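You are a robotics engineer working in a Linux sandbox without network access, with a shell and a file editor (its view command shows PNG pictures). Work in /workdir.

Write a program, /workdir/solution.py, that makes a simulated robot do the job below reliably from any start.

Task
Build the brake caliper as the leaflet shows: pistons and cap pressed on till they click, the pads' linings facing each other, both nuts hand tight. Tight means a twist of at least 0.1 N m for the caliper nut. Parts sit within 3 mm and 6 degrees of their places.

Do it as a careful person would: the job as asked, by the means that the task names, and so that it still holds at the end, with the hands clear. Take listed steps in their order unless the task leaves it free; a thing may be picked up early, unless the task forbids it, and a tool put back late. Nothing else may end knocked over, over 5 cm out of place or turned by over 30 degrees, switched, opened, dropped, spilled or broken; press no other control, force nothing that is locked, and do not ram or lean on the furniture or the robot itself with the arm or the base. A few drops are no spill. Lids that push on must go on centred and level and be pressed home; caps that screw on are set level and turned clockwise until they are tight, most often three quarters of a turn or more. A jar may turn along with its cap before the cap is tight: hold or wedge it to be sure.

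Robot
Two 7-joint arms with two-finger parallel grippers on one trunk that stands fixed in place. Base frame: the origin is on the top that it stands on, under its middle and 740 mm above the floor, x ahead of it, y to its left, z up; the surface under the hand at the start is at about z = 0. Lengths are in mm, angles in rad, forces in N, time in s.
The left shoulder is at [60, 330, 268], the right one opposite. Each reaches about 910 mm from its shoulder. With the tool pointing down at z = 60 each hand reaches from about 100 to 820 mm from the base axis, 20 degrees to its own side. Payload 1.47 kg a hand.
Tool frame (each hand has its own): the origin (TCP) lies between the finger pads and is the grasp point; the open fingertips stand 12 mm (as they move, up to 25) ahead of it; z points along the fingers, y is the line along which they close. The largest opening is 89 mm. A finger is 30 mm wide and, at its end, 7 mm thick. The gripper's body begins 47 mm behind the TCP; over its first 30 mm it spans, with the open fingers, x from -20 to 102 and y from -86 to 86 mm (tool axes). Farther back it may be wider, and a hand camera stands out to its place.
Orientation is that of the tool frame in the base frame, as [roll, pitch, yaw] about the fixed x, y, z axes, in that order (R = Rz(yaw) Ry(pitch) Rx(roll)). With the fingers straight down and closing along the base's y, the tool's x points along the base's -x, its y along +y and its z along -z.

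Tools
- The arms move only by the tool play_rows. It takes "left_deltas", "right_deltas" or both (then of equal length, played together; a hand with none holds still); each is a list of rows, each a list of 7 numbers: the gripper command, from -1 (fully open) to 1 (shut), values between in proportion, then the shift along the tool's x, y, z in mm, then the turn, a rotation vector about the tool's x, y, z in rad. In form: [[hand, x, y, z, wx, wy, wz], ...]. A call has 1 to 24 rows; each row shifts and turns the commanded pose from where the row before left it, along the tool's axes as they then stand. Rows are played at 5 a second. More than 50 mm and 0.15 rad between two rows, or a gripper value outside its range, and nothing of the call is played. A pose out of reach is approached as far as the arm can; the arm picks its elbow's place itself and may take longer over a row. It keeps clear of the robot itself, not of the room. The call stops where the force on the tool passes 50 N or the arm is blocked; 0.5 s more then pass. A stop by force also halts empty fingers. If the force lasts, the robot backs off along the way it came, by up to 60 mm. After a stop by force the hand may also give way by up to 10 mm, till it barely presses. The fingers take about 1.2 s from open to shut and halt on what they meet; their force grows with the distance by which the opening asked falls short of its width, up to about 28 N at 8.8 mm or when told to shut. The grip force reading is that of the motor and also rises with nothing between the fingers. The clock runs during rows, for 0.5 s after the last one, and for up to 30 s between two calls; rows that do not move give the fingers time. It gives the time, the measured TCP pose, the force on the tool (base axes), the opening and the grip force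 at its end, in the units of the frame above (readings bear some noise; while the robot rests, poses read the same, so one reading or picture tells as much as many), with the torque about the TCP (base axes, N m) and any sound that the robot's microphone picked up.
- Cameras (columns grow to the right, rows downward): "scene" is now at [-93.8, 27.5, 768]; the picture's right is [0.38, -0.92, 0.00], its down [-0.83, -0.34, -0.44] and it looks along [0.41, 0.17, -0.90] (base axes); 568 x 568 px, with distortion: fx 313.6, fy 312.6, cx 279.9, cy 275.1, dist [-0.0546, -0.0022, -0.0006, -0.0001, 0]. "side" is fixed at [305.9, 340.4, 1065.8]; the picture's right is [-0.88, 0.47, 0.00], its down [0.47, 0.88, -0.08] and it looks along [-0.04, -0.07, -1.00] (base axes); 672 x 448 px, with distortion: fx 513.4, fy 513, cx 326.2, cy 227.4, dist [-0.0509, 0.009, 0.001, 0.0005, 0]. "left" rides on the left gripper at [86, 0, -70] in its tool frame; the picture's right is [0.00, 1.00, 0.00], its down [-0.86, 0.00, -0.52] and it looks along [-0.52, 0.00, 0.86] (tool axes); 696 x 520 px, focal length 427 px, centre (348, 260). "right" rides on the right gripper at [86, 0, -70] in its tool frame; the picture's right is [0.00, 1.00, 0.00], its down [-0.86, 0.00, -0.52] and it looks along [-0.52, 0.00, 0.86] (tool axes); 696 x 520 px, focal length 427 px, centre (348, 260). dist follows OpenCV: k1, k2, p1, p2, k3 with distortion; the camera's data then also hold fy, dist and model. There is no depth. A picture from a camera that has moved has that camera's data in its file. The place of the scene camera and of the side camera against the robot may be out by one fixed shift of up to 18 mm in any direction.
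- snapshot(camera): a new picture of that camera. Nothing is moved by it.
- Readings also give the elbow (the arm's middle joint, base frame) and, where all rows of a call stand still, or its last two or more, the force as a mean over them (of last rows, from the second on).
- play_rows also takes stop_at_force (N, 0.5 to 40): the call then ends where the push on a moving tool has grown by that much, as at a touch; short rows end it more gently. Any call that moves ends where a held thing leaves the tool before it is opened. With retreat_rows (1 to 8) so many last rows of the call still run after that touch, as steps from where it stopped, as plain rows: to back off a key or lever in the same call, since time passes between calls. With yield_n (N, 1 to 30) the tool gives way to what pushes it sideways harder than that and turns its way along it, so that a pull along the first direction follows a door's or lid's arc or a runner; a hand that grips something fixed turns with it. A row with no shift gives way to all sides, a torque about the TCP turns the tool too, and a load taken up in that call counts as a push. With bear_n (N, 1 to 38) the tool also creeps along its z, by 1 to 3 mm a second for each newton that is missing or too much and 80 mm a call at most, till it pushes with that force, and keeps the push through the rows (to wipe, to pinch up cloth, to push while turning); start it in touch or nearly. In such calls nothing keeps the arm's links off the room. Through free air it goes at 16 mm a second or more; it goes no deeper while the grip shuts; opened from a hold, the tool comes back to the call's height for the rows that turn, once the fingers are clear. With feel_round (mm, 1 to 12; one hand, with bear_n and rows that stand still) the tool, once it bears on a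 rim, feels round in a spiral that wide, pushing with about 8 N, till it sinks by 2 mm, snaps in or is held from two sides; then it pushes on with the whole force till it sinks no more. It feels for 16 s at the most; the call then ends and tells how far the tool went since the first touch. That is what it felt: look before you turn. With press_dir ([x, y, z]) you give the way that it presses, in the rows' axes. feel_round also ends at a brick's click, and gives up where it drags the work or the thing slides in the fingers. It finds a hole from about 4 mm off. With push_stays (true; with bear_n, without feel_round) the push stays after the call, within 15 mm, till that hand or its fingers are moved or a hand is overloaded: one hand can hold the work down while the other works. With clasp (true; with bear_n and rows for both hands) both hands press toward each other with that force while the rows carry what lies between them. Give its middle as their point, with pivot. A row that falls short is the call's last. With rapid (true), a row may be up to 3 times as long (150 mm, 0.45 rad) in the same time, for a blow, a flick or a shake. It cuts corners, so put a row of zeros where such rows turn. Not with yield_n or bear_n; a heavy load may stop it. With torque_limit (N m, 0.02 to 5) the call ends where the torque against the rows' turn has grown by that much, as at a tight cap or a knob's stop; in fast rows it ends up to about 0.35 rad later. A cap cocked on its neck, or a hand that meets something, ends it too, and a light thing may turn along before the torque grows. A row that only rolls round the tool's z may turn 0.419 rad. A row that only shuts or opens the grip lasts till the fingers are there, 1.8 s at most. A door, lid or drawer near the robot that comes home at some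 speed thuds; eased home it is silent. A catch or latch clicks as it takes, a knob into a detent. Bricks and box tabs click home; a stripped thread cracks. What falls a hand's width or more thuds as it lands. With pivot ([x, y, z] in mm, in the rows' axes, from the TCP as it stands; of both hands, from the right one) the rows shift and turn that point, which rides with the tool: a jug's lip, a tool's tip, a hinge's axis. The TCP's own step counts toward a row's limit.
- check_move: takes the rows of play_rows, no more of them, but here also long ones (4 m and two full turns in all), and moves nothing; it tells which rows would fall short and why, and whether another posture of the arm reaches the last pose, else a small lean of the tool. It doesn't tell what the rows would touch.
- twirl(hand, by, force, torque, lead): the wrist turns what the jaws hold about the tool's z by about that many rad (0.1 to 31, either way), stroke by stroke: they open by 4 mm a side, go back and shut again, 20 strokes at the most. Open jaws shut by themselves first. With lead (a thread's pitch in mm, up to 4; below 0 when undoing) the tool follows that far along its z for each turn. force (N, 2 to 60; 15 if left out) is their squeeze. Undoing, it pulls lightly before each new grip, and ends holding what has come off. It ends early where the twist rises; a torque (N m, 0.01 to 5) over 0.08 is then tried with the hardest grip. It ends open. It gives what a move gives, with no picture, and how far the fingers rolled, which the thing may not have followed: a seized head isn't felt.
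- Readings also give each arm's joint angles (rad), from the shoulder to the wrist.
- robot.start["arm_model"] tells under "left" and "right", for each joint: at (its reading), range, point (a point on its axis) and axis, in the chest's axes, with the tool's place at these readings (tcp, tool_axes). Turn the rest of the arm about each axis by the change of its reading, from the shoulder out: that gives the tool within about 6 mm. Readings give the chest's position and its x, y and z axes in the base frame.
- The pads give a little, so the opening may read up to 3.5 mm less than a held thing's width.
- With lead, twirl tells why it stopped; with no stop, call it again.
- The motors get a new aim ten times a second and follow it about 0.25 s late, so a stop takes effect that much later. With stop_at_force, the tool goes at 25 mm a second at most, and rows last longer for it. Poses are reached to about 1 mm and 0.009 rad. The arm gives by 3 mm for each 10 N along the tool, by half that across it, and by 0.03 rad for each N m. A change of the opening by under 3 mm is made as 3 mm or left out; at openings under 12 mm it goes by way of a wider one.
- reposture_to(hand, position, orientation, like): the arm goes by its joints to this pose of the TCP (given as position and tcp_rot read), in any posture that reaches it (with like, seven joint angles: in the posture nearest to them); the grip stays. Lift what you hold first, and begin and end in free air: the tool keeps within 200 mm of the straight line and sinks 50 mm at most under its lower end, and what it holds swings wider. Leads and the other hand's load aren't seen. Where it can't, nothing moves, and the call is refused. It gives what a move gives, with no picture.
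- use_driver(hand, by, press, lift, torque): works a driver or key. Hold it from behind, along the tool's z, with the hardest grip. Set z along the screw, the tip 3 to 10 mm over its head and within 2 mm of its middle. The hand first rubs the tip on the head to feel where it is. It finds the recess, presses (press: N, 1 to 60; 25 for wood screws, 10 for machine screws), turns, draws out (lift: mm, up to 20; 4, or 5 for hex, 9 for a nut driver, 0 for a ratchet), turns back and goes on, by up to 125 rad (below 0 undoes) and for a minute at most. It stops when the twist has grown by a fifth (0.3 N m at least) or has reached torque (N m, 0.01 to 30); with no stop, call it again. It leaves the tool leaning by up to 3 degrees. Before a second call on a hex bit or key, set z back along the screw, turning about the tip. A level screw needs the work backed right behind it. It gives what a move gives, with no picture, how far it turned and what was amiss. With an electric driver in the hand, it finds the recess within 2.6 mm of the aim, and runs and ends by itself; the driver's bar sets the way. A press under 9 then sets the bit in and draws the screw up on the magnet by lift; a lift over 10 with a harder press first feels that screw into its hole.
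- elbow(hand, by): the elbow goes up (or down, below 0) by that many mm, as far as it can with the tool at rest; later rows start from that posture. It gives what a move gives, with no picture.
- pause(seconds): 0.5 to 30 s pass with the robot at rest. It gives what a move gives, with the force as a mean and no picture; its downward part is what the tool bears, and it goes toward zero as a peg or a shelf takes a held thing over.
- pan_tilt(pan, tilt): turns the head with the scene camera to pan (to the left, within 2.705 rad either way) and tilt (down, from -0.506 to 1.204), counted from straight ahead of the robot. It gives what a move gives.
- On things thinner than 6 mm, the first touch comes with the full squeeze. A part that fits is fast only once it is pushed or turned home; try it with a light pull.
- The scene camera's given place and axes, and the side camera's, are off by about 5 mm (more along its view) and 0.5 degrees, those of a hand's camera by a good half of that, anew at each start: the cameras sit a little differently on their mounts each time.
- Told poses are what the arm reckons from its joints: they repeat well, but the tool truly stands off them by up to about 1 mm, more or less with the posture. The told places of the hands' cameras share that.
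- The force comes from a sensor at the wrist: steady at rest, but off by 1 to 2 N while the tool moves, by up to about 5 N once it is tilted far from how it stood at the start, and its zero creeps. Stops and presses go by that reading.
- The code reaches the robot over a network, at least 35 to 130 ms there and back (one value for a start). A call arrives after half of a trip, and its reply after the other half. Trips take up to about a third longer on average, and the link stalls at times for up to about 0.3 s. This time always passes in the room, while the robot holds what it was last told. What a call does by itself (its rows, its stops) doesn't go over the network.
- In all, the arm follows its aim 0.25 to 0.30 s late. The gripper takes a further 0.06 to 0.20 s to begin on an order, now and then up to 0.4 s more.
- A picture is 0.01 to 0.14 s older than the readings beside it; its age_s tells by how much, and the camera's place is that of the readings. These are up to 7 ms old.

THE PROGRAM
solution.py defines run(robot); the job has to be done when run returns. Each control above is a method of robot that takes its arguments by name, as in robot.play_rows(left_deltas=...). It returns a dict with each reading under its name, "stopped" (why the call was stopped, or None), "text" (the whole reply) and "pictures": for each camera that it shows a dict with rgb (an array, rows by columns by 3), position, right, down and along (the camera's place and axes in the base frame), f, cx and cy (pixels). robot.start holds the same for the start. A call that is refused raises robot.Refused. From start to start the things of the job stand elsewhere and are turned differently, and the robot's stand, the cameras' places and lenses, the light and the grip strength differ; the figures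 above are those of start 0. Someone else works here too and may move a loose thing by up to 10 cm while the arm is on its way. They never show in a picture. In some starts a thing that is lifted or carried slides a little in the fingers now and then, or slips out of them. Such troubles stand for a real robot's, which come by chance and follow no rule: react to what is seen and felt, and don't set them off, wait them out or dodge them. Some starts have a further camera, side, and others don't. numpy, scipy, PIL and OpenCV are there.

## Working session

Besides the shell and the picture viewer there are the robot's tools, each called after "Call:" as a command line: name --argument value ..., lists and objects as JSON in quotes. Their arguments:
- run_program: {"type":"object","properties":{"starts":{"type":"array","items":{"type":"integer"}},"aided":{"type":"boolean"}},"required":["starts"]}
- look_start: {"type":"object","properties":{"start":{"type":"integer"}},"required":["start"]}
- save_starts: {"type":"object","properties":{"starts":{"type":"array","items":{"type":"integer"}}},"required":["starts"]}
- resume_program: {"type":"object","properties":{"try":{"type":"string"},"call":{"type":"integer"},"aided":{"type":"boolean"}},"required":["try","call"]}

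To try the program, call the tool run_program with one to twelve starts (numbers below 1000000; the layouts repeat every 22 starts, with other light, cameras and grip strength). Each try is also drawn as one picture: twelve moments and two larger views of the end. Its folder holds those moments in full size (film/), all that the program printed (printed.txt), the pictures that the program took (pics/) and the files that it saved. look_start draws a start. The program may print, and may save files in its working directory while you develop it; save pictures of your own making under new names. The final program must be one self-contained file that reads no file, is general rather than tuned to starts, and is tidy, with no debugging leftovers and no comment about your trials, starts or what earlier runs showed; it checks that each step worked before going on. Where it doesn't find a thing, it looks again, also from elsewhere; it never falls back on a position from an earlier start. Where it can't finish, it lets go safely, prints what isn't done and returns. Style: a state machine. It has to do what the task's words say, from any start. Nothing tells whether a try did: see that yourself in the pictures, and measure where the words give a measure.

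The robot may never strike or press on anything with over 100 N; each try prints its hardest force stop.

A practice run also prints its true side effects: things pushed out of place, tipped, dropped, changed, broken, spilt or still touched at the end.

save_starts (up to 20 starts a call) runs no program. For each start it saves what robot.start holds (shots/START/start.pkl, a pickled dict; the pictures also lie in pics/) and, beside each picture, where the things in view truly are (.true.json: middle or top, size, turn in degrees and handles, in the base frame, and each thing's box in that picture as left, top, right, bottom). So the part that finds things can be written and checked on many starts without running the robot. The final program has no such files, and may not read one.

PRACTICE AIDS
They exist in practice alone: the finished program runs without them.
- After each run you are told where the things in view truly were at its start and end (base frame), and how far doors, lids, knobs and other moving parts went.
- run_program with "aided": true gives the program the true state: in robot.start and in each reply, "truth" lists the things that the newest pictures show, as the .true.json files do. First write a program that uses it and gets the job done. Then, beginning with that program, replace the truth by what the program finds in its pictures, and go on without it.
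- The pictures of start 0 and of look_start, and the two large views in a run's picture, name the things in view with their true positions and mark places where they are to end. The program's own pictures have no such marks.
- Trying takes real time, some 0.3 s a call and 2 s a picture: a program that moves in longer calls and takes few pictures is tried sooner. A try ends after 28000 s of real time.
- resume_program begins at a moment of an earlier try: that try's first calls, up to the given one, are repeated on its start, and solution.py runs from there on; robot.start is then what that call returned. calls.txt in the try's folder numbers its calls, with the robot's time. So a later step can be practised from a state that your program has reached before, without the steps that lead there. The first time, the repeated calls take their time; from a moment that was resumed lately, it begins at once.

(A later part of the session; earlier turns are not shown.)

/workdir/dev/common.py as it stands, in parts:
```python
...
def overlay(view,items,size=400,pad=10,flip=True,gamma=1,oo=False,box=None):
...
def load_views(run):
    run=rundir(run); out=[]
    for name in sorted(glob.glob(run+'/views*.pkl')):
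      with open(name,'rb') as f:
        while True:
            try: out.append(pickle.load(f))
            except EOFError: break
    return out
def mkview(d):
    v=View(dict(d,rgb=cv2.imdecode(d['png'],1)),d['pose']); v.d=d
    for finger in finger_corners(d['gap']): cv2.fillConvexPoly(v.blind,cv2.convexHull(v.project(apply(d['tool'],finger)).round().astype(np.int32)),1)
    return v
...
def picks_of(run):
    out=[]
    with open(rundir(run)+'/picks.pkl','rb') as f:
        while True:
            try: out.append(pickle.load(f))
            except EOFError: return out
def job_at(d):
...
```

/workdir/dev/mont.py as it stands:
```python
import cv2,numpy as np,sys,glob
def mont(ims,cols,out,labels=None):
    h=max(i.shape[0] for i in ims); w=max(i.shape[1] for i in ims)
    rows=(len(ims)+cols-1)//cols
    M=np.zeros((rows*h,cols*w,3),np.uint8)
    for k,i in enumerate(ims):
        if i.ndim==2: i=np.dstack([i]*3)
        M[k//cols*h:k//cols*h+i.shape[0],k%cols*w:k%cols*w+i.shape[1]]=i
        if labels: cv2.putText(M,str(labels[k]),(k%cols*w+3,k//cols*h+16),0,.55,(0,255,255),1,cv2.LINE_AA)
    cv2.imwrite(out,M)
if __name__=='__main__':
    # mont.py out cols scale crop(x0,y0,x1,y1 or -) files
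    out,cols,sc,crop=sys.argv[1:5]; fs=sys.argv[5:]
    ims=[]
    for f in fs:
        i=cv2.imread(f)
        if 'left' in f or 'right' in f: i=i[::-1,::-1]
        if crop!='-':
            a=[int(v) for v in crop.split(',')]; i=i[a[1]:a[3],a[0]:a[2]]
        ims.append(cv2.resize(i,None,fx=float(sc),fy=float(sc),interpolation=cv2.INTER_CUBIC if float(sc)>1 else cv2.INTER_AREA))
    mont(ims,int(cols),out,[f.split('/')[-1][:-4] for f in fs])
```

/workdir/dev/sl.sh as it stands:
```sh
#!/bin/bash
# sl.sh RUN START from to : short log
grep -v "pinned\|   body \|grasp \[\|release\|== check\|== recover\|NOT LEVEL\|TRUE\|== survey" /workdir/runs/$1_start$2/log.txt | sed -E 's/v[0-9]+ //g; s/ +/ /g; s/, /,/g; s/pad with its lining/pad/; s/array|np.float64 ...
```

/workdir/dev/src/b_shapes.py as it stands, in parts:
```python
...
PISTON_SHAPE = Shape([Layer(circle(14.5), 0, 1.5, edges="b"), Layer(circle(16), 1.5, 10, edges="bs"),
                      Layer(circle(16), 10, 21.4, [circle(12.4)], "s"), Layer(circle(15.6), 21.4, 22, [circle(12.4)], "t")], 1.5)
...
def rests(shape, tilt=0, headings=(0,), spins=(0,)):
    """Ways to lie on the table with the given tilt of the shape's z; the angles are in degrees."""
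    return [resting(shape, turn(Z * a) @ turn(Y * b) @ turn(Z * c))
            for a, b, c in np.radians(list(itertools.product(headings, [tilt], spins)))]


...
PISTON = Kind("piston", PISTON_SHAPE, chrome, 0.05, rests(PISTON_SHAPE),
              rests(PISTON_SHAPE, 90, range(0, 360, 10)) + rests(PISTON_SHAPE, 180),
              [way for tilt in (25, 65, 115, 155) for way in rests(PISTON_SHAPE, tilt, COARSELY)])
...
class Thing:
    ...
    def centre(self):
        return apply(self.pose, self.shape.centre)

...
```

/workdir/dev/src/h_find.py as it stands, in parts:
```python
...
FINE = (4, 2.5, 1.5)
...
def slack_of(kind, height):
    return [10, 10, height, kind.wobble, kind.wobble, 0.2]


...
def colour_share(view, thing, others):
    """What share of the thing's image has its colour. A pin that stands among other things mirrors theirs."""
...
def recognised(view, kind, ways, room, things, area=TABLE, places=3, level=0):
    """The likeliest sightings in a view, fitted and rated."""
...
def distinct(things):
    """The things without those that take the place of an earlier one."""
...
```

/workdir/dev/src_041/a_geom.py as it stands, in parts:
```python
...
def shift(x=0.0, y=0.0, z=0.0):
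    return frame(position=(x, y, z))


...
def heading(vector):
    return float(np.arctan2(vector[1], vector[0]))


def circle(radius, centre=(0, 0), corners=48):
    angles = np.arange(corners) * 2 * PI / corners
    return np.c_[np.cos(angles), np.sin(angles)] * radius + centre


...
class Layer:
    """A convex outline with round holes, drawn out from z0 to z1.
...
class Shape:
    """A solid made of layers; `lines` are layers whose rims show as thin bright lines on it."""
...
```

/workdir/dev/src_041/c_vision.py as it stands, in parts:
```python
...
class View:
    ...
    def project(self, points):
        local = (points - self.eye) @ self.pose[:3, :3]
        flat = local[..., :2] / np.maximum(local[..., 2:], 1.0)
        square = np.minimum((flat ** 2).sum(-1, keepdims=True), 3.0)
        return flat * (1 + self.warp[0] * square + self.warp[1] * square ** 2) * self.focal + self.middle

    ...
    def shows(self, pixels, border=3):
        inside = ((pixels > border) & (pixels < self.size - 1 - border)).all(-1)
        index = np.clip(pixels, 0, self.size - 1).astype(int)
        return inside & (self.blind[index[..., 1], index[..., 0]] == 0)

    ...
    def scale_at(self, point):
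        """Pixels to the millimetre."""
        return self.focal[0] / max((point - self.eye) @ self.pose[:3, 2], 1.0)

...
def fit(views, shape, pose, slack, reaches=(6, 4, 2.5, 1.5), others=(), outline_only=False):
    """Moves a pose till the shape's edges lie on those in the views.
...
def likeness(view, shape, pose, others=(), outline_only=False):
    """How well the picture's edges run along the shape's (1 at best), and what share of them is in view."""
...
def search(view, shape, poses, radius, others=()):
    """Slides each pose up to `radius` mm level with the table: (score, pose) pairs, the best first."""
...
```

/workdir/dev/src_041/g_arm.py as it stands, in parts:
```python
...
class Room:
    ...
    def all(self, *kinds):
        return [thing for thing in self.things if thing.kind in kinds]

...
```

Call:
run_program --starts '[412,430,431,432,433,434]' --aided true

```text
start 412: the program ran to its end; ended at 1799 s after 706 calls; force stops 0; side effects: none; picture: runs/042_start412/film.png
truly, at the start (base frame, mm): caliper body middle [232.0, 203.0, 60.0], turned -48.0 degrees; pad pin middle [175.0, 390.0, 32.0], turned -90.0 degrees; brake pad middle [271.0, 490.0, 23.0], turned -90.0 degrees; pad pin middle [175.0, 350.0, 32.0], turned -90.0 degrees; brake pad middle [271.0, 380.0, 23.0], turned 90.0 degrees; outer caliper half middle [225.0, 47.0, 32.0], turned 172.0 degrees; brake piston middle [175.0, 510.0, 20.0], turned -90.0 degrees; caliper nut middle [332.0, 6.0, 8.0], turned 80.0 degrees; brake piston middle [175.0, 447.0, 20.0], turned -90.0 degrees; caliper nut middle [143.0, -95.0, 15.0], turned -40.0 degrees; bleed nipple cap middle [201.0, -63.0, 16.0], turned 111.0 degrees; orange t-shirt middle [467.0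, -48.0, 44.0], its own corners (two of the hem, then the upper outer ends) [[373.0, -56.0, 4.0], [477.0, -29.0, 2.0], [386.0, -177.0, 12.0], [398.0, 12.0, 1.0]], the middle of its top edge [577.0, -80.0, 5.0], 12% lying open; caliper parts board middle [225.0, -15.0, 9.0], turned -90.0 degrees; brake caliper leaflet middle [463.0, 349.0, 133.0], turned -88.0 degrees
truly, at the end (base frame, mm): caliper body middle [232.0, 203.0, 60.0], turned -48.0 degrees; pad pin middle [175.0, 390.0, 32.0], turned -90.0 degrees; brake pad middle [271.0, 490.0, 23.0], turned -90.0 degrees; pad pin middle [175.0, 350.0, 32.0], turned -90.0 degrees; brake pad middle [271.0, 380.0, 23.0], turned 90.0 degrees; outer caliper half middle [225.0, 47.0, 32.0], turned 172.0 degrees; brake piston middle [240.0, 185.0, 49.0], turned -34.0 degrees; caliper nut middle [332.0, 6.0, 8.0], turned 80.0 degrees; brake piston middle [334.0, 221.0, 16.0], turned -167.0 degrees; caliper nut middle [143.0, -95.0, 15.0], turned -40.0 degrees; bleed nipple cap middle [201.0, -63.0, 16.0], turned 111.0 degrees; orange t-shirt middle [467.0, -48.0, 44.0], its own corners (two of the hem, then the upper outer ends) [[373.0, -56.0, 4.0], [477.0, -29.0, 2.0], [386.0, -177.0, 12.0], [398.0, 12.0, 1.0]], the middle of its top edge [577.0, -80.0, 5.0], 12% lying open
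Setback: FORCED
Setback: FORCED
Setback: the piston is not where it was
Setback: the piston is not where it was
Setback: the piston is not where it was
Setback: the piston is not where it was
Setback: no way to take the piston
Setback: the piston is not where it was
Setback: the piston is not where it was
Setback: no way to take the piston
Setback: no way to take the piston
Not done: piston, pin, pin, pad with its lining up, pad with its lining down, outer half, nut, nut, cap

start 430: the program ran to its end; ended at 3320 s after 1461 calls; force stops 0; side effects: bc pad was dropped, not set down; bc pad was dropped, not set down; bc piston was dropped, not set down; picture: runs/042_start430/film.png
truly, at the start (base frame, mm): caliper body middle [191.0, -88.0, 60.0], turned -89.0 degrees; pad pin middle [175.0, 90.0, 32.0], turned -90.0 degrees; brake pad middle [271.0, 190.0, 23.0], turned -90.0 degrees; pad pin middle [175.0, 50.0, 32.0], turned -90.0 degrees; brake pad middle [271.0, 80.0, 23.0], turned 90.0 degrees; outer caliper half middle [289.0, -364.0, 34.0], turned 83.0 degrees; brake piston middle [175.0, 210.0, 20.0], turned -90.0 degrees; caliper nut middle [156.0, -221.0, 15.0], turned -51.0 degrees; brake piston middle [175.0, 147.0, 20.0], turned -90.0 degrees; caliper nut middle [133.0, -254.0, 8.0], turned 0.0 degrees; bleed nipple cap middle [212.0, -369.0, 16.0], turned 87.0 degrees; brake caliper leaflet middle [486.0, -12.0, 133.0], turned -87.0 degrees; brake pad board middle [225.0, 135.0, 12.0], turned -90.0 degrees; orange t-shirt middle [467.0, -348.0, 44.0], its own corners (two of the hem, then the upper outer ends) [[373.0, -356.0, 4.0], [477.0, -329.0, 2.0], [386.0, -477.0, 12.0], [398.0, -288.0, 1.0]], the middle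 of its top edge [577.0, -380.0, 5.0], 12% lying open; caliper parts board middle [233.0, -312.0, 9.0], turned -95.0 degrees
truly, at the end (base frame, mm): caliper body middle [191.0, -88.0, 60.0], turned -89.0 degrees; pad pin middle [212.0, -61.0, 61.0], turned 15.0 degrees; brake pad middle [193.0, -87.0, 65.0], turned -89.0 degrees; pad pin middle [213.0, -114.0, 61.0], turned -104.0 degrees; brake pad middle [194.0, -88.0, 74.0], turned 91.0 degrees; outer caliper half middle [192.0, -88.0, 102.0], turned 91.0 degrees; brake piston middle [185.0, -69.0, 49.0], turned -29.0 degrees; caliper nut middle [192.0, -145.0, 112.0], turned -115.0 degrees; brake piston middle [186.0, -106.0, 49.0], turned -104.0 degrees; caliper nut middle [191.0, -31.0, 112.0], turned 35.0 degrees; bleed nipple cap middle [192.0, -88.0, 119.0], turned 96.0 degrees; orange t-shirt middle [467.0, -348.0, 44.0], its own corners (two of the hem, then the upper outer ends) [[373.0, -356.0, 4.0], [477.0, -329.0, 2.0], [386.0, -477.0, 12.0], [398.0, -288.0, 1.0]], the middle of its top edge [577.0, -380.0, 5.0], 12% lying open; caliper parts board middle [233.0, -312.0, 9.0], turned -95.0 degrees
Setback: FORCED
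Setback: FORCED
Setback: FORCED
Setback: the pin is not where it was
Setback: FORCED
Setback: the pad with its lining down slipped out of the fingers
Setback: FORCED
Setback: the pad with its lining down slipped out of the fingers
Setback: the nut is not where it was
Setback: the nut is not where it was
Setback: FORCED
The caliper is built.

start 431: the program crashed; ended at 1713 s after 694 calls; force stops 0; side effects: none; picture: runs/042_start431/film.png
truly, at the start (base frame, mm): caliper body middle [213.0, -36.0, 60.0], turned -87.0 degrees; pad pin middle [230.0, 136.0, 32.0], turned -90.0 degrees; brake pad middle [326.0, 237.0, 23.0], turned -90.0 degrees; pad pin middle [230.0, 96.0, 32.0], turned -90.0 degrees; brake pad middle [326.0, 127.0, 23.0], turned 90.0 degrees; outer caliper half middle [286.0, -331.0, 33.0], turned 178.0 degrees; brake piston middle [229.0, 256.0, 20.0], turned -90.0 degrees; caliper nut middle [252.0, -213.0, 15.0], turned 127.0 degrees; brake piston middle [264.0, 206.0, 20.0], turned 78.0 degrees; caliper nut middle [259.0, -285.0, 15.0], turned 115.0 degrees; bleed nipple cap middle [204.0, -270.0, 16.0], turned -122.0 degrees; brake caliper leaflet middle [556.0, 43.0, 133.0], turned -92.0 degrees; orange t-shirt middle [517.0, -297.0, 44.0], its own corners (two of the hem, then the upper outer ends) [[423.0, -306.0, 4.0], [527.0, -278.0, 2.0], [436.0, -426.0, 12.0], [448.0, -238.0, 1.0]], the middle of its top edge [627.0, -330.0, 5.0], 12% lying open; brake pad board middle [279.0, 182.0, 12.0], turned -90.0 degrees; caliper parts board middle [271.0, -278.0, 9.0], turned -87.0 degrees
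truly, at the end (base frame, mm): caliper body middle [213.0, -36.0, 60.0], turned -87.0 degrees; pad pin middle [229.0, 136.0, 32.0], turned -90.0 degrees; brake pad middle [325.0, 237.0, 23.0], turned -90.0 degrees; pad pin middle [230.0, 96.0, 32.0], turned -90.0 degrees; brake pad middle [326.0, 127.0, 23.0], turned 90.0 degrees; outer caliper half middle [286.0, -331.0, 33.0], turned 178.0 degrees; brake piston middle [86.0, -22.0, 11.0], turned 179.0 degrees; caliper nut middle [252.0, -213.0, 15.0], turned 127.0 degrees; brake piston middle [207.0, -55.0, 49.0], turned 51.0 degrees; caliper nut middle [259.0, -285.0, 15.0], turned 115.0 degrees; bleed nipple cap middle [204.0, -270.0, 16.0], turned -122.0 degrees; caliper parts board middle [271.0, -278.0, 9.0], turned -87.0 degrees; orange t-shirt middle [517.0, -297.0, 44.0], its own corners (two of the hem, then the upper outer ends) [[423.0, -306.0, 4.0], [527.0, -278.0, 2.0], [436.0, -426.0, 12.0], [448.0, -238.0, 1.0]], the middle of its top edge [627.0, -330.0, 5.0], 12% lying open; brake caliper leaflet middle [556.0, 43.0, 133.0], turned -92.0 degrees; brake pad board middle [279.0, 181.0, 12.0], turned -90.0 degrees
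Setback: FORCED
Setback: FORCED
Setback: the piston is not where it was
Setback: the piston is not where it was
Setback: the piston is not where it was
Setback: the piston is not where it was
Setback: no way to take the piston
Setback: the piston is not where it was
Setback: the piston is not where it was
Setback: no way to take the piston
Traceback (most recent call last):
  File "solution.py", line 2087, in run
    Job(robot).run()
    ~~~~~~~~~~~~~~^^
  File "solution.py", line 1700, in run
    state = state()
  File "solution.py", line 2132, in g
    try: r = f(*a, **k)
             ~^^^^^^^^^
  File "solution.py", line 2135, in g
    after(r, pre, time.process_time() - t, *a); return r
    ~~~~~^^^^^^^^^^^^^^^^^^^^^^^^^^^^^^^^^^^^^
  File "solution.py", line 2150, in <lambda>
    _wrap(Job, _n, lambda r, p, t, j, n=_n: _state(r, p, t, j, n), lambda j: j.step.kind.name[-9:] if j.step else '')
                                            ~~~~~~^^^^^^^^^^^^^^^
  File "solution.py", line 2142, in _state
    if n == 'pick': x = (j.plan.arm.name, P(j.plan.grasp)[:3], 'lean', np.degrees(lean_of(j.plan.arm.pose)), 'gap', j.plan.arm.gap, j.plan.arm.read('grip_force'), 'q6', j.plan.arm.posture[5], '' if j.plan.layover is None else ('LAYOVER', j.plan.layover[:3, 3], np.degrees(np.arccos(min(1, j.plan.layover[2, 2]))).round()))
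                         ^^^^^^^^^^
AttributeError: 'NoneType' object has no attribute 'arm'

start 432: the program ran to its end; ended at 3245 s after 1465 calls; force stops 0; side effects: none; picture: runs/042_start432/film.png
truly, at the start (base frame, mm): caliper body middle [314.0, 103.0, 60.0], turned -12.0 degrees; pad pin middle [275.0, 290.0, 32.0], turned -90.0 degrees; brake pad middle [371.0, 390.0, 23.0], turned -90.0 degrees; pad pin middle [275.0, 250.0, 32.0], turned -90.0 degrees; brake pad middle [371.0, 280.0, 23.0], turned 90.0 degrees; outer caliper half middle [237.0, -196.0, 27.0], turned 143.0 degrees; brake piston middle [275.0, 410.0, 20.0], turned -90.0 degrees; caliper nut middle [321.0, -220.0, 10.0], turned -88.0 degrees; brake piston middle [275.0, 347.0, 20.0], turned -90.0 degrees; caliper nut middle [274.0, -29.0, 15.0], turned 147.0 degrees; bleed nipple cap middle [412.0, -197.0, 16.0], turned 72.0 degrees; brake caliper leaflet middle [555.0, 216.0, 133.0], turned -91.0 degrees; orange t-shirt middle [567.0, -148.0, 44.0], its own corners (two of the hem, then the upper outer ends) [[473.0, -156.0, 4.0], [577.0, -129.0, 2.0], [486.0, -277.0, 12.0], [498.0, -88.0, 1.0]], the middle of its top edge [677.0, -180.0, 5.0], 12% lying open; brake pad board middle [325.0, 335.0, 12.0], turned -90.0 degrees; caliper parts board middle [325.0, -116.0, 9.0], turned -91.0 degrees
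truly, at the end (base frame, mm): caliper body middle [314.0, 103.0, 60.0], turned -12.0 degrees; pad pin middle [344.0, 117.0, 61.0], turned -26.0 degrees; brake pad middle [314.0, 105.0, 65.0], turned -12.0 degrees; pad pin middle [293.0, 128.0, 61.0], turned -73.0 degrees; brake pad middle [315.0, 106.0, 74.0], turned 168.0 degrees; outer caliper half middle [314.0, 102.0, 102.0], turned 168.0 degrees; brake piston middle [331.0, 93.0, 49.0], turned -89.0 degrees; caliper nut middle [258.0, 115.0, 112.0], turned 36.0 degrees; brake piston middle [295.0, 101.0, 49.0], turned -84.0 degrees; caliper nut middle [370.0, 91.0, 112.0], turned 155.0 degrees; bleed nipple cap middle [320.0, -63.0, 16.0], turned 74.0 degrees; caliper parts board middle [325.0, -116.0, 9.0], turned -91.0 degrees; orange t-shirt middle [567.0, -148.0, 44.0], its own corners (two of the hem, then the upper outer ends) [[473.0, -156.0, 4.0], [577.0, -129.0, 2.0], [486.0, -277.0, 12.0], [498.0, -88.0, 1.0]], the middle of its top edge [677.0, -180.0, 5.0], 12% lying open
Setback: the right arm falls short
Setback: FORCED
Setback: the piston slipped out of the fingers
Setback: FORCED
Setback: the pin is not where it was
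Setback: the pin slipped out of the fingers
Setback: FORCED
Setback: FORCED
Setback: the outer half slipped out of the fingers
Setback: FORCED
Setback: the cap slipped out of the fingers
Not done: cap

start 433: the program crashed; ended at 1256 s after 684 calls; force stops 0; side effects: none; picture: runs/042_start433/film.png
truly, at the start (base frame, mm): caliper body middle [255.0, 225.0, 60.0], turned -180.0 degrees; pad pin middle [175.0, 379.0, 32.0], turned -91.0 degrees; brake pad middle [273.0, 477.0, 23.0], turned -91.0 degrees; brake pad middle [271.0, 367.0, 23.0], turned 89.0 degrees; outer caliper half middle [254.0, 23.0, 36.0], turned -103.0 degrees; brake piston middle [177.0, 499.0, 20.0], turned -91.0 degrees; caliper nut middle [186.0, -117.0, 6.0], turned 102.0 degrees; brake piston middle [176.0, 436.0, 20.0], turned -91.0 degrees; caliper nut middle [132.0, -119.0, 6.0], turned -74.0 degrees; bleed nipple cap middle [186.0, 21.0, 16.0], turned -131.0 degrees; orange t-shirt middle [467.0, -47.0, 44.0], its own corners (two of the hem, then the upper outer ends) [[373.0, -56.0, 4.0], [477.0, -28.0, 2.0], [386.0, -176.0, 12.0], [398.0, 12.0, 1.0]], the middle of its top edge [577.0, -80.0, 5.0], 12% lying open; brake caliper leaflet middle [508.0, 288.0, 133.0], turned -90.0 degrees; caliper parts board middle [215.0, 32.0, 9.0], turned -103.0 degrees
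truly, at the end (base frame, mm): caliper body middle [255.0, 225.0, 60.0], turned -180.0 degrees; pad pin middle [187.0, 354.0, 13.0], turned 88.0 degrees; brake pad middle [273.0, 477.0, 23.0], turned -91.0 degrees; brake pad middle [271.0, 367.0, 23.0], turned 89.0 degrees; outer caliper half middle [254.0, 23.0, 36.0], turned -103.0 degrees; brake piston middle [236.0, 231.0, 49.0], turned -126.0 degrees; caliper nut middle [186.0, -117.0, 6.0], turned 102.0 degrees; brake piston middle [273.0, 231.0, 49.0], turned -90.0 degrees; caliper nut middle [132.0, -119.0, 6.0], turned -74.0 degrees; bleed nipple cap middle [186.0, 21.0, 16.0], turned -131.0 degrees; brake pad board middle [225.0, 423.0, 12.0], turned -91.0 degrees; brake caliper leaflet middle [508.0, 288.0, 133.0], turned -90.0 degrees; caliper parts board middle [215.0, 32.0, 9.0], turned -103.0 degrees; orange t-shirt middle [467.0, -47.0, 44.0], its own corners (two of the hem, then the upper outer ends) [[373.0, -56.0, 4.0], [477.0, -28.0, 2.0], [386.0, -176.0, 12.0], [398.0, 12.0, 1.0]], the middle of its top edge [577.0, -80.0, 5.0], 12% lying open
Setback: FORCED
Setback: the piston slipped out of the fingers
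Setback: FORCED
Setback: the piston is not where it was
Setback: the piston is not fast
Setback: FORCED
Traceback (most recent call last):
  File "solution.py", line 2087, in run
    Job(robot).run()
    ~~~~~~~~~~~~~~^^
  File "solution.py", line 1700, in run
    state = state()
  File "solution.py", line 2132, in g
    try: r = f(*a, **k)
             ~^^^^^^^^^
  File "solution.py", line 2135, in g
    after(r, pre, time.process_time() - t, *a); return r
    ~~~~~^^^^^^^^^^^^^^^^^^^^^^^^^^^^^^^^^^^^^
  File "solution.py", line 2150, in <lambda>
    _wrap(Job, _n, lambda r, p, t, j, n=_n: _state(r, p, t, j, n), lambda j: j.step.kind.name[-9:] if j.step else '')
                                            ~~~~~~^^^^^^^^^^^^^^^
  File "solution.py", line 2142, in _state
    if n == 'pick': x = (j.plan.arm.name, P(j.plan.grasp)[:3], 'lean', np.degrees(lean_of(j.plan.arm.pose)), 'gap', j.plan.arm.gap, j.plan.arm.read('grip_force'), 'q6', j.plan.arm.posture[5], '' if j.plan.layover is None else ('LAYOVER', j.plan.layover[:3, 3], np.degrees(np.arccos(min(1, j.plan.layover[2, 2]))).round()))
                         ^^^^^^^^^^
AttributeError: 'NoneType' object has no attribute 'arm'

start 434: the program crashed; ended at 1987 s after 937 calls; force stops 0; side effects: none; picture: runs/042_start434/film.png
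truly, at the start (base frame, mm): caliper body middle [232.0, 203.0, 60.0], turned -48.0 degrees; pad pin middle [175.0, 390.0, 32.0], turned -90.0 degrees; brake pad middle [271.0, 490.0, 23.0], turned -90.0 degrees; pad pin middle [175.0, 350.0, 32.0], turned -90.0 degrees; brake pad middle [271.0, 380.0, 23.0], turned 90.0 degrees; outer caliper half middle [225.0, 47.0, 32.0], turned 172.0 degrees; brake piston middle [175.0, 510.0, 20.0], turned -90.0 degrees; caliper nut middle [332.0, 6.0, 8.0], turned 80.0 degrees; brake piston middle [175.0, 447.0, 20.0], turned -90.0 degrees; caliper nut middle [143.0, -95.0, 15.0], turned -40.0 degrees; bleed nipple cap middle [201.0, -63.0, 16.0], turned 111.0 degrees; orange t-shirt middle [467.0, -47.0, 44.0], its own corners (two of the hem, then the upper outer ends) [[373.0, -56.0, 4.0], [477.0, -28.0, 2.0], [386.0, -176.0, 12.0], [398.0, 12.0, 1.0]], the middle of its top edge [577.0, -80.0, 5.0], 12% lying open; caliper parts board middle [225.0, -15.0, 9.0], turned -90.0 degrees; brake caliper leaflet middle [463.0, 350.0, 133.0], turned -88.0 degrees
truly, at the end (base frame, mm): caliper body middle [232.0, 203.0, 60.0], turned -48.0 degrees; pad pin middle [229.0, 236.0, 61.0], turned -161.0 degrees; brake pad middle [233.0, 204.0, 65.0], turned -46.0 degrees; pad pin middle [265.0, 197.0, 61.0], turned 164.0 degrees; brake pad middle [337.0, 176.0, 17.0], turned -163.0 degrees; outer caliper half middle [225.0, 47.0, 32.0], turned 172.0 degrees; brake piston middle [215.0, 213.0, 49.0], turned 45.0 degrees; caliper nut middle [332.0, 6.0, 8.0], turned 80.0 degrees; brake piston middle [240.0, 185.0, 49.0], turned -131.0 degrees; caliper nut middle [143.0, -95.0, 15.0], turned -40.0 degrees; bleed nipple cap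 middle [201.0, -63.0, 16.0], turned 111.0 degrees; brake caliper leaflet middle [464.0, 350.0, 133.0], turned -88.0 degrees; caliper parts board middle [225.0, -15.0, 9.0], turned -90.0 degrees; orange t-shirt middle [467.0, -47.0, 44.0], its own corners (two of the hem, then the upper outer ends) [[373.0, -56.0, 4.0], [477.0, -28.0, 2.0], [386.0, -176.0, 12.0], [398.0, 12.0, 1.0]], the middle of its top edge [577.0, -80.0, 5.0], 12% lying open; brake pad board middle [225.0, 435.0, 12.0], turned -90.0 degrees
Setback: FORCED
Setback: FORCED
Setback: FORCED
Setback: FORCED
Setback: the pad with its lining up sits wrongly
Setback: the pad with its lining up is not where it was
Setback: FORCED
Setback: no way to take the pad with its lining down
Setback: the pad with its lining down is not where it was
Setback: no way to take the pad with its lining down
Traceback (most recent call last):
  File "solution.py", line 2087, in run
    Job(robot).run()
    ~~~~~~~~~~~~~~^^
  File "solution.py", line 1700, in run
    state = state()
  File "solution.py", line 2132, in g
    try: r = f(*a, **k)
             ~^^^^^^^^^
  File "solution.py", line 2135, in g
    after(r, pre, time.process_time() - t, *a); return r
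    ~~~~~^^^^^^^^^^^^^^^^^^^^^^^^^^^^^^^^^^^^^
  File "solution.py", line 2150, in <lambda>
    _wrap(Job, _n, lambda r, p, t, j, n=_n: _state(r, p, t, j, n), lambda j: j.step.kind.name[-9:] if j.step else '')
                                            ~~~~~~^^^^^^^^^^^^^^^
  File "solution.py", line 2142, in _state
    if n == 'pick': x = (j.plan.arm.name, P(j.plan.grasp)[:3], 'lean', np.degrees(lean_of(j.plan.arm.pose)), 'gap', j.plan.arm.gap, j.plan.arm.read('grip_force'), 'q6', j.plan.arm.posture[5], '' if j.plan.layover is None else ('LAYOVER', j.plan.layover[:3, 3], np.degrees(np.arccos(min(1, j.plan.layover[2, 2]))).round()))
                         ^^^^^^^^^^
AttributeError: 'NoneType' object has no attribute 'arm'
```

```bash
cd /workdir; cp dev/solution_041.py solution.py; sed -i "s/    if n == 'pick': x = (j.plan/    if n == 'pick' and j.plan: x = (j.plan/" dev/dbg.py; dev/sl.sh 042 432 2400 | cut -c1-140; grep "== survey\|rummage\|DROP\|== inspect" runs/042_start412/log.txt | sed -E 's/eaflet.*r half[^ ]* [^ ]* [^ ]*//; s/pin\[.*//' | cut -c1-130
```

```text
2536 == screw nut cpu1 True
2557 == inspect cap cpu2 [ 412.8 -197.1 15.9] tilt 0.0 score 0.83
2577 == pick cap cpu5 right [ 0. 0. 28.2] lean 0.0 gap 10.8 6.3 q6 0.6 
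2583 DROP cap 3 4 [338.3 28.1 169.9]
2666 == inspect cap cpu3 [339.6 -0.8 6.7] tilt 96.2 score 0.72
2688 == pick cap cpu5 left [-4.7 0. 25.2] lean 44.9 gap 11.2 4.4 q6 2.0 ('LAYOVER',([280. ,15.71,3.9]),(41.0))
2706 == set_down cap cpu0
2719 == inspect cap cpu3 [280.3 12.5 5.5 ] tilt 177.5 score 0.85
2750 == pick cap cpu15 left [-7.9 0.0 16.9] lean 47.3 gap 12.1 11.2 q6 0.8 ('LAYOVER',([317.51,-55.69,21.1]),(130.0))
2765 == set_down cap cpu0
2774 == inspect cap cpu2 [320.5 -60.8 17.2] tilt 131.9 score 0.84
2802 == pick cap cpu11 left [-16.9 -0. 14.8] lean 0.0 gap 11.2 5.7 q6 0.8 ('LAYOVER',([217.01,14.82,5.5]),(67.0))
2822 == set_down cap cpu1
2850 == inspect cap cpu6 [220.9 21.8 6.2] tilt 93.4 score 0.82
2892 == pick cap cpu9 left [-5.0 0. 25.5] lean 44.9 gap 11.2 4.1 q6 1.2 ('LAYOVER',([280. ,15.96,3.7]),(38.0))
2909 == set_down cap cpu0
2923 == inspect cap cpu3 [279.8 14.8 6.2 ] tilt 178.3 score 0.85
2951 == pick cap cpu13 left [-6.4 0. 15.6 ] lean 46.7 gap 12.4 8.8 q6 0.9 ('LAYOVER',([317.51,-55.69,21.1]),(130.0))
2955 !! set_down ('the cap slipped out of the fingers')
3058 == inspect cap cpu2 [328.8 -63.0 15.4] tilt 179.3 score 0.84
3091 == pick cap cpu16 left [-6.4 0.0 15.6] lean 45.7 gap 12.4 11.2 q6 1.5 ('LAYOVER',([280. ,15.02,12.1]),(130.0))
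3107 == set_down cap cpu0
3116 == inspect cap cpu2 [278.9 27.3 5.7] tilt 178.8 score 0.92
3138 == pick cap cpu8 left [-11.0 0.0 13.7] lean 1.2 gap 12.4 11.5 q6 0.5 ('LAYOVER',([220. ,14.37,10.9]),(120.0))
3157 == set_down cap cpu0
3171 == inspect cap cpu2 [220.7 16.6 6.1] tilt 91.7 score 0.9
3218 == pick cap cpu10 right [-19. 0. 19.9] lean 0.2 gap 10.8 6.1 q6 0.6 ('LAYOVER',([320. ,-62.93,11.7 ]),(27.0))
3236 == set_down cap cpu2
3245 == finish cap cpu0
v0 v1 v2 v3 59 == survey piston cpu67  piston[175, 447, 20]0.88 piston[175, 509, 20]0.87 
108 == inspect piston cpu2 [175.06 446.73  20.06] tilt 0.0 score 0.87
137 DROP piston 0 3 [170.3 446.1  96.9]
v9 v10 v11 v12 182 == survey piston cpu76  piston[175, 510, 20]0.85 piston[178, 445, 20]0.84 
234 == inspect piston cpu4 [174.85 510.1   19.42] tilt 0.0 score 0.89
331 == inspect piston cpu3 [181.06 446.08  21.87] tilt 18.71 score 0.87
377 DROP piston 3 4 [260.3 265.8 174.5]
v27 v28 v29 v30 427 == survey piston cpu71  piston[276, 293, 11]0.59 
476    rummage cpu 53.36 [162.06 238.09  24.06] -0.91 0.54
514 == inspect piston cpu4 [278.5  293.4   10.65] tilt 178.65 score 0.74
v41 v42 v43 v44 646 == survey piston cpu92  piston[332, 220, 11]0.57 
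697    rummage cpu 56.74 [334.18 223.03  12.27] -0.89 0.52
v51 v52 v53 v54 797 == survey piston cpu82  piston[425, -182, 15]0.50 
846    rummage cpu 31.56 [307.04 485.08  17.44] 0.02 0.49
v61 v62 v63 v64 933 == survey piston cpu88  piston[338, 221, 16]0.64 
985    rummage cpu 56.81 [306.47 167.14  43.87] -0.47 0.56
v71 v72 v73 v74 1083 == survey piston cpu91  piston[155, -99, 25]0.53 
1132    rummage cpu 55.75 [215.13 211.9   68.68] -0.6 0.61
1171 == inspect piston cpu6 [215.47 211.48  47.86] tilt 176.17 score 0.77
v81 v82 v83 v84 1242 == survey piston cpu102  piston[155, -99, 25]0.51 
1292    rummage cpu 58.22 [227.71 207.43  61.21] -1.0 0.47
v91 v92 v93 v94 1388 == survey piston cpu94  piston[460, -165, 17]0.55 
1438    rummage cpu 31.14 [271.25 473.51  45.22] 0.04 0.41
v101 v102 v103 v104 1532 == survey piston cpu91  piston[333, 207, 16]0.51 
1584    rummage cpu 53.94 [229.26 209.27  62.58] -1.0 0.58
1620 == inspect piston cpu5 [215.93 211.21  48.  ] tilt 176.71 score 0.77
v111 v112 v113 v114 1688 == survey piston cpu88  piston[332, 208, 17]0.50 
1736    rummage cpu 52.71 [205.09 204.31  60.89] -1.0 0.51
1773 == inspect piston cpu6 [214.54 212.2   46.16] tilt 174.44 score 0.85
```

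```bash
cd /workdir/dev; ./sl.sh 042 412 500 760; cat > t.py <<'EOF'
from common import *
V=load_views((42,412)); ims=[]; L=[]
C=np.array([334,221,16.])
for i in range(38,72):
    v=mkview(V[i]); px=v.project(C)
    if not v.shows(px[None]).all(): continue
    r=int(45*v.scale_at(C)); im=cv2.getRectSubPix(np.ascontiguousarray(v.rgb[:,:,::-1]),(2*r,2*r),tuple(px)); ims.append(cv2.resize(im,(200,200),interpolation=cv2.INTER_CUBIC)[::-1,::-1]); L.append(f"{i} t{V[i]['t']:.0f}")
mont(ims,6,'/workdir/v/a.png',L)
EOF
python3 t.py
```

```text
514 == inspect piston cpu4 [278.5 293.4 10.6] tilt 178.6 score 0.74
561 == pick piston cpu26 left [-1.8 -0. 9.6] lean 43.9 gap 31.2 28.1 q6 1.0 ('LAYOVER',([320. ,270.34,22.3]),(110.0))
579 == set_down piston cpu0
591 !! inspect ('the piston is not where it was')
697 rummage cpu 56.7 [334.1 223.0 12.2] -0.8 0.52
736 !! inspect ('the piston is not where it was')
```

View /workdir/v/a.png

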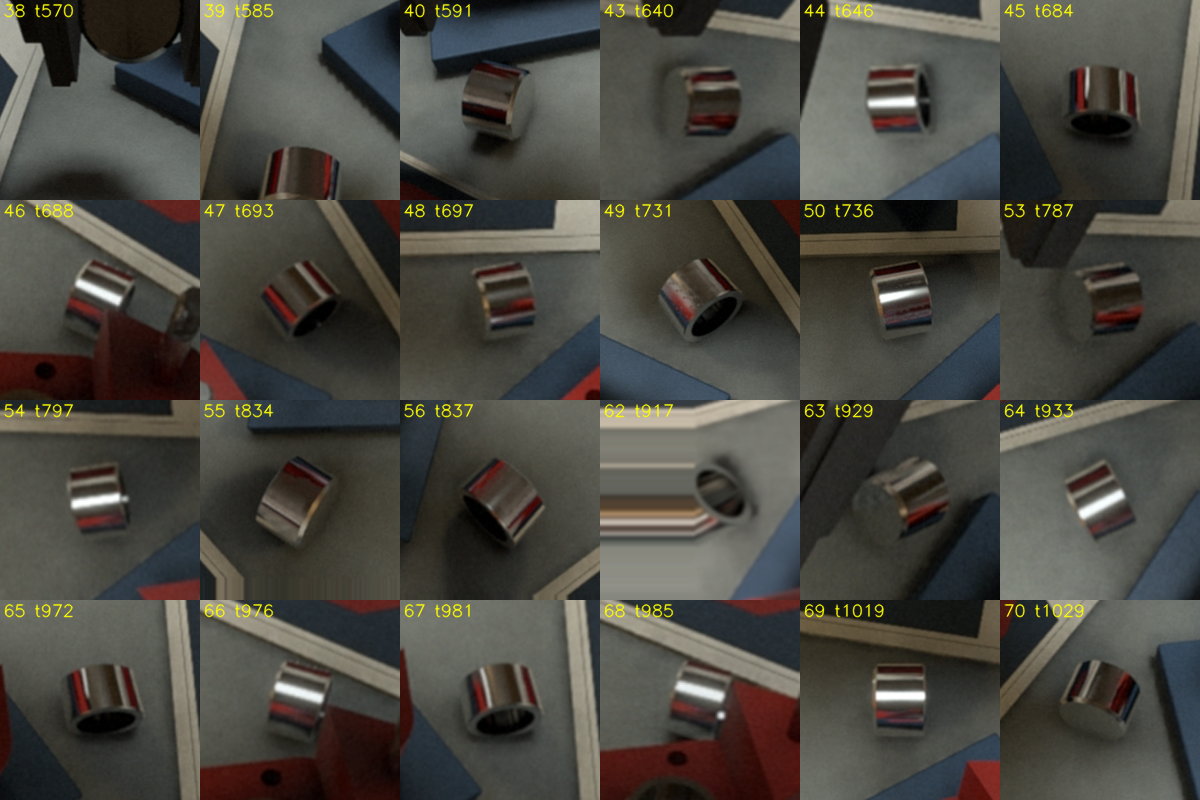

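```bash
cd /workdir/dev; cat > t.py <<'EOF'
from common import *
V=load_views((42,412)); ims=[]; L=[]
C=np.array([334,221,16.])
for i in (40,43,44,45,47,48,49,50,53,54,55,56,64,65,67,69,70):
    v=mkview(V[i]); best=[]
    for s,p in search(v,PISTON_SHAPE,[shift(*C[:2])@w for w in rests(PISTON_SHAPE,90,range(0,360,10))],25)[:8]:
        p=fit([v],PISTON_SHAPE,p,slack_of(PISTON,.1),(6,*FINE)); best.append((likeness(v,PISTON_SHAPE,p)[0],p))
    s,p=max(best,key=lambda e:e[0]); t=Thing(PISTON,p)
    print(i,V[i]['t'],t.centre.round(1),round(np.degrees(heading(p[:3,2]))),round(s,2),round(colour_share(v,t,()),2))
    if i in (43,44,49,50,69,70): ims.append(overlay(v,[(PISTON_SHAPE,p)],200))
mont(ims,6,'/workdir/v/a.png')
EOF
python3 t.py
```

```text
40 590.6 [333.9 221.5  15.9] -77 0.6 1.0
43 639.5 [332.5 221.   16.1] 99 0.54 1.0
44 645.5 [333.2 221.2  15.6] -76 0.54 1.0
45 684.5 [334.1 220.4  15.9] -77 0.71 1.0
47 693.2 [334.  221.   15.6] -76 0.62 1.0
48 697.4 [339.1 211.6  16. ] 169 0.42 1.0
49 730.9 [334.  221.1  15.9] -77 0.75 1.0
50 735.8 [334.8 220.6  15.5] 101 0.56 1.0
53 787.2 [342.7 208.3  16.4] 25 0.45 1.0
54 796.9 [348.3 220.4  16.2] -180 0.46 1.0
55 833.9 [334.7 220.7  16.5] 104 0.55 1.0
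56 837.2 [334.5 221.2  15.8] -77 0.64 1.0
64 933.3 [333.8 221.1  16.1] 107 0.69 1.0
65 972.5 [334.2 221.2  15.8] -77 0.72 1.0
67 981.3 [334.  220.8  15.8] -77 0.73 1.0
69 1019.0 [334.2 221.2  16.1] 102 0.58 1.0
70 1028.8 [333.8 222.1  15.7] -77 0.54 1.0
```

View /workdir/v/a.png

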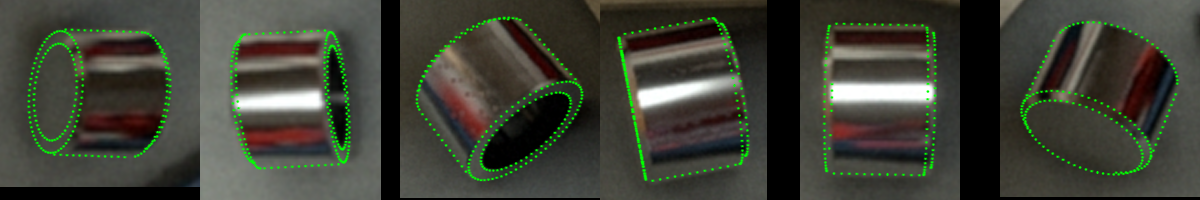

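```bash
cd /workdir/dev; sed -n '/^class View/,/^def likeness/p' src/c_vision.py | head -150; cat > t.py <<'EOF'
from common import *
V=load_views((42,412))
G=Shape([Layer(circle(16,corners=36),4,18,edges="s")],3); G.is_crease[:]=True
T=shift(334.1,221.1)@rests(PISTON_SHAPE,90,[-77])[0]
print([ (round(likeness(v,PISTON_SHAPE,fit([v],PISTON_SHAPE,T,[1,1,.1,.01,.01,.02]))[0],2),round(likeness(v,G,T)[0],2)) for v in (mkview(V[i]) for i in (40,43,44,45,47,48,49,50,53,54,55,56,64,65,67,69,70))])
job=job_at(picks_of((42,412))[-1]); job.room.things.remove(job.part)
for i in (51,52,53,54,71,72,73,74):
    v=mkview(V[i]); F=distinct(recognised(v,PISTON,PISTON.fallen[:-1],job.room,job.known,places=8))
    print(i,[(t.centre[:2].round().astype(int).tolist(),round(t.score,2),round(likeness(v,G,t.pose)[0],2)) for t in F[:4]])
EOF
python3 t.py
```

```text
class View:
    """A picture with its camera; `blind` marks the pixels that are left out."""

    def __init__(self, picture, pose):
        self.picture, self.rgb, self.pose = picture, picture["rgb"], pose
        self.focal = np.array([picture["f"], picture.get("fy", picture["f"])])
        self.middle = np.array([picture["cx"], picture["cy"]]) - 0.5
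        self.warp = picture.get("dist", (0, 0))[:2]
        self.size = np.array(self.rgb.shape[1::-1])
        self.blind = np.zeros(self.rgb.shape[:2], np.uint8)
        self.smooth = cv2.GaussianBlur(self.rgb.astype(np.float32), (0, 0), 0.7)
        self._directions = None

    @property
    def eye(self):
        return self.pose[:3, 3]

    def project(self, points):
        local = (points - self.eye) @ self.pose[:3, :3]
        flat = local[..., :2] / np.maximum(local[..., 2:], 1.0)
        square = np.minimum((flat ** 2).sum(-1, keepdims=True), 3.0)
        return flat * (1 + self.warp[0] * square + self.warp[1] * square ** 2) * self.focal + self.middle

    def on_plane(self, pixels, z):
        seen = flat = (np.asarray(pixels, float) - self.middle) / self.focal
        for _ in range(5):
            square = (flat ** 2).sum(-1, keepdims=True)
            flat = seen / (1 + self.warp[0] * square + self.warp[1] * square ** 2)
        rays = flat @ self.pose[:3, :2].T + self.pose[:3, 2]
        return self.eye + rays * (z - self.eye[2]) / np.minimum(rays[..., 2:], -0.05)

    def shows(self, pixels, border=3):
        inside = ((pixels > border) & (pixels < self.size - 1 - border)).all(-1)
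        index = np.clip(pixels, 0, self.size - 1).astype(int)
        return inside & (self.blind[index[..., 1], index[..., 0]] == 0)

    def blank(self, points):
        """Leaves out the part of the picture that the points span."""
        pixels = np.clip(self.project(points), -3000, 3000).round().astype(np.int32)
        cv2.fillConvexPoly(self.blind, cv2.convexHull(pixels), 1)

    def scale_at(self, point):
        """Pixels to the millimetre."""
        return self.focal[0] / max((point - self.eye) @ self.pose[:3, 2], 1.0)

    def from_above(self, low, high, scale):
        """The table between two corners as this camera would see it if it were turned to look straight down."""
        x, y = np.meshgrid(np.arange(low[0], high[0], 1 / scale), np.arange(high[1], low[1], -1 / scale))
        pixels = self.project(np.dstack([x, y, 0 * x]))
        blur = max(0.35 * self.scale_at([x.mean(), y.mean(), 0]) / scale, 0.1)
        picture = {"rgb": sample(cv2.GaussianBlur(self.rgb, (0, 0), blur), pixels), "f": scale * self.eye[2],
                   "cx": (self.eye[0] - low[0]) * scale + 0.5, "cy": (high[1] - self.eye[1]) * scale + 0.5}
        view = View(picture, shift(*self.eye) @ turn(PI * X))
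        view.blind[~self.shows(pixels)] = 1
        return view

    @property
    def directions(self):
        """For each pixel the doubled angle of its edge's normal as a complex number, 0 where it is flat."""
        if self._directions is None:
            tone = np.log(self.smooth + 25)
            gx, gy = (cv2.Sobel(tone, cv2.CV_32F, dx, 1 - dx, scale=1 / 8) for dx in (1, 0))
            power = (gx * gx + gy * gy).sum(2)
            floor = max(8 * np.median(power), 3e-4)
            self._directions = ((gx * gx - gy * gy).sum(2) + 2j * (gx * gy).sum(2)) / (power + floor)
            self._directions[self.blind > 0] = 0
        return self._directions


def sample(image, pixels):
    grid = np.asarray(pixels, np.float32).reshape(len(pixels), -1, 2)
    values = cv2.remap(image, grid, None, cv2.INTER_LINEAR, borderMode=cv2.BORDER_REPLICATE)
    return values.reshape(*np.shape(pixels)[:-1], -1)


def drawn_edges(view, shape, pose, others=(), outline_only=False):
    """The edge samples of a shape that a view should show: indices, pixels and normals in the picture."""
    index = shape.visible(apply(inverse(pose), view.eye), outline_only)
    for other in others:
        index = index[~other.hides(apply(pose, shape.points[index]), view.eye)]
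    pixels = view.project(apply(pose, shape.points[index]))
    along = view.project(apply(pose, shape.points[index] + shape.tangents[index])) - pixels
    kept = norm(along) > 0.12 * view.scale_at(apply(pose, shape.centre))
    return index[kept], pixels[kept], unit(along[kept]) @ [[0, 1], [-1, 0]]


def measured_edges(view, shape, pose, reach, others=(), outline_only=False):
    """Follows each drawn edge sample up to `reach` pixels to the edge in the picture.

    Gives the samples' points, the pixels found, the normals and how clear each edge is (0 to 1).
    """
    index, pixels, normals = drawn_edges(view, shape, pose, others, outline_only)
    kept = view.shows(pixels)
    index, pixels, normals = index[kept], pixels[kept], normals[kept]
    if len(index) == 0:
        return np.zeros((0, 3)), pixels, normals, np.zeros(0)
    offsets = np.arange(-np.ceil(reach) - 2, np.ceil(reach) + 2.1, 0.5)
    line = pixels[:, None] + normals[:, None] * offsets[:, None]
    sideways = (normals @ [[0, 1], [-1, 0]])[:, None]
    profile = np.mean([sample(view.smooth, line + sideways * k) for k in (-1, 0, 1)], axis=0)
    profile /= profile.mean(1, keepdims=True) + 25
    step = norm(profile[:, 4:-2] - profile[:, 2:-4])
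    ridge = (profile[:, 3:-3] - np.maximum(profile[:, :-6], profile[:, 6:]))[..., 1:].sum(2)
    strength = np.where(shape.is_line[index, None], ridge, step)
    before, here, after = strength[:, :-2], strength[:, 1:-1], strength[:, 2:]
    offsets = offsets[4:-4]
    clarity = np.maximum(here, 0) / (np.maximum(here, 0) + 0.06) * ((here >= before) & (here > after))
    best = np.arange(len(index)), (clarity * np.exp(-0.7 * (offsets / reach) ** 2)).argmax(1)
    fine = 0.25 * (after[best] - before[best]) / np.maximum(2 * here[best] - before[best] - after[best], 1e-6)
    found = pixels + normals * (offsets[best[1]] + np.clip(fine, -0.25, 0.25))[:, None]
    return shape.points[index], found, normals, clarity[best]


def fit(views, shape, pose, slack, reaches=(6, 4, 2.5, 1.5), others=(), outline_only=False):
    """Moves a pose till the shape's edges lie on those in the views.

    `slack` tells how far each of the six coordinates may be out.
    """
    start, stiffness = pose, 1 / np.square(slack)
    for reach in reaches:
        edges = [measured_edges(view, shape, pose, reach, others, outline_only) for view in views]
        for _ in range(4):
            matrix, pull = np.diag(stiffness), -stiffness * difference(pose, start)
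            for view, (points, found, normals, clarity) in zip(views, edges):
                world = apply(pose, points)
                pixels = view.project(world)
                miss = ((found - pixels) * normals).sum(1)
                slope = np.stack([((view.project(world + 0.1 * axis) - pixels) * normals).sum(1) * 10
                                  for axis in (X, Y, Z)], 1)
                jacobian = np.c_[slope, np.cross(world - pose[:3, 3], slope)]
                weight = clarity ** 2 / (1 + (miss / (0.4 * reach)) ** 2) ** 2
                matrix += (jacobian.T * weight) @ jacobian
                pull += (jacobian.T * weight) @ miss
            pose = nudged(pose, np.linalg.solve(matrix, pull))
    return pose


def balanced(normals):
    """Weights under which no single direction of edges outvotes the others."""
    sectors = (np.angle((normals @ [1, 1j]) ** 2) % (2 * PI) * 3 / PI).astype(int)
    weights = 1 / (np.bincount(sectors)[sectors] + 0.08 * len(normals))
    return weights / weights.sum()


def likeness(view, shape, pose, others=(), outline_only=False):
[(0.61, 0.7), (0.48, 0.87), (0.55, 0.85), (0.71, 0.75), (0.64, 0.84), (0.4, 0.89), (0.75, 0.72), (0.52, 0.79), (0.48, 0.91), (0.52, 0.9), (0.54, 0.72), (0.65, 0.72), (0.63, 0.88), (0.72, 0.77), (0.71, 0.81), (0.67, 0.88), (0.53, 0.81)]
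51 [([425, -182], 0.5, -0.08), ([380, -50], 0.32, 0.39), ([453, -171], 0.31, 0.34), ([133, -331], 0.24, -0.04)]
52 [([156, -99], 0.46, 0.15), ([386, -164], 0.28, 0.2), ([292, -99], 0.19, 0.21), ([178, -121], 0.15, -0.06)]
53 [([343, 208], 0.47, -0.08), ([178, 309], 0.42, 0.06), ([179, 503], 0.2, 0.28), ([286, 311], 0.15, 0.0)]
54 [([348, 223], 0.48, -0.0), ([292, 75], 0.38, 0.14), ([134, 345], 0.33, -0.04), ([251, 124], 0.3, 0.21)]
71 [([433, -175], 0.37, 0.11), ([408, -185], 0.22, -0.03), ([183, -321], 0.21, -0.03), ([324, -90], 0.14, -0.14)]
72 [([158, -98], 0.52, 0.17), ([379, -39], 0.34, 0.3), ([386, -164], 0.27, 0.25), ([295, -98], 0.19, 0.19)]
73 [([333, 221], 0.49, 0.89), ([241, 311], 0.42, 0.06), ([165, 309], 0.37, 0.13), ([181, 502], 0.21, 0.25)]
74 [([335, 220], 0.52, 0.81), ([295, 72], 0.49, 0.14), ([426, 127], 0.46, 0.1), ([157, 71], 0.39, 0.11)]
```

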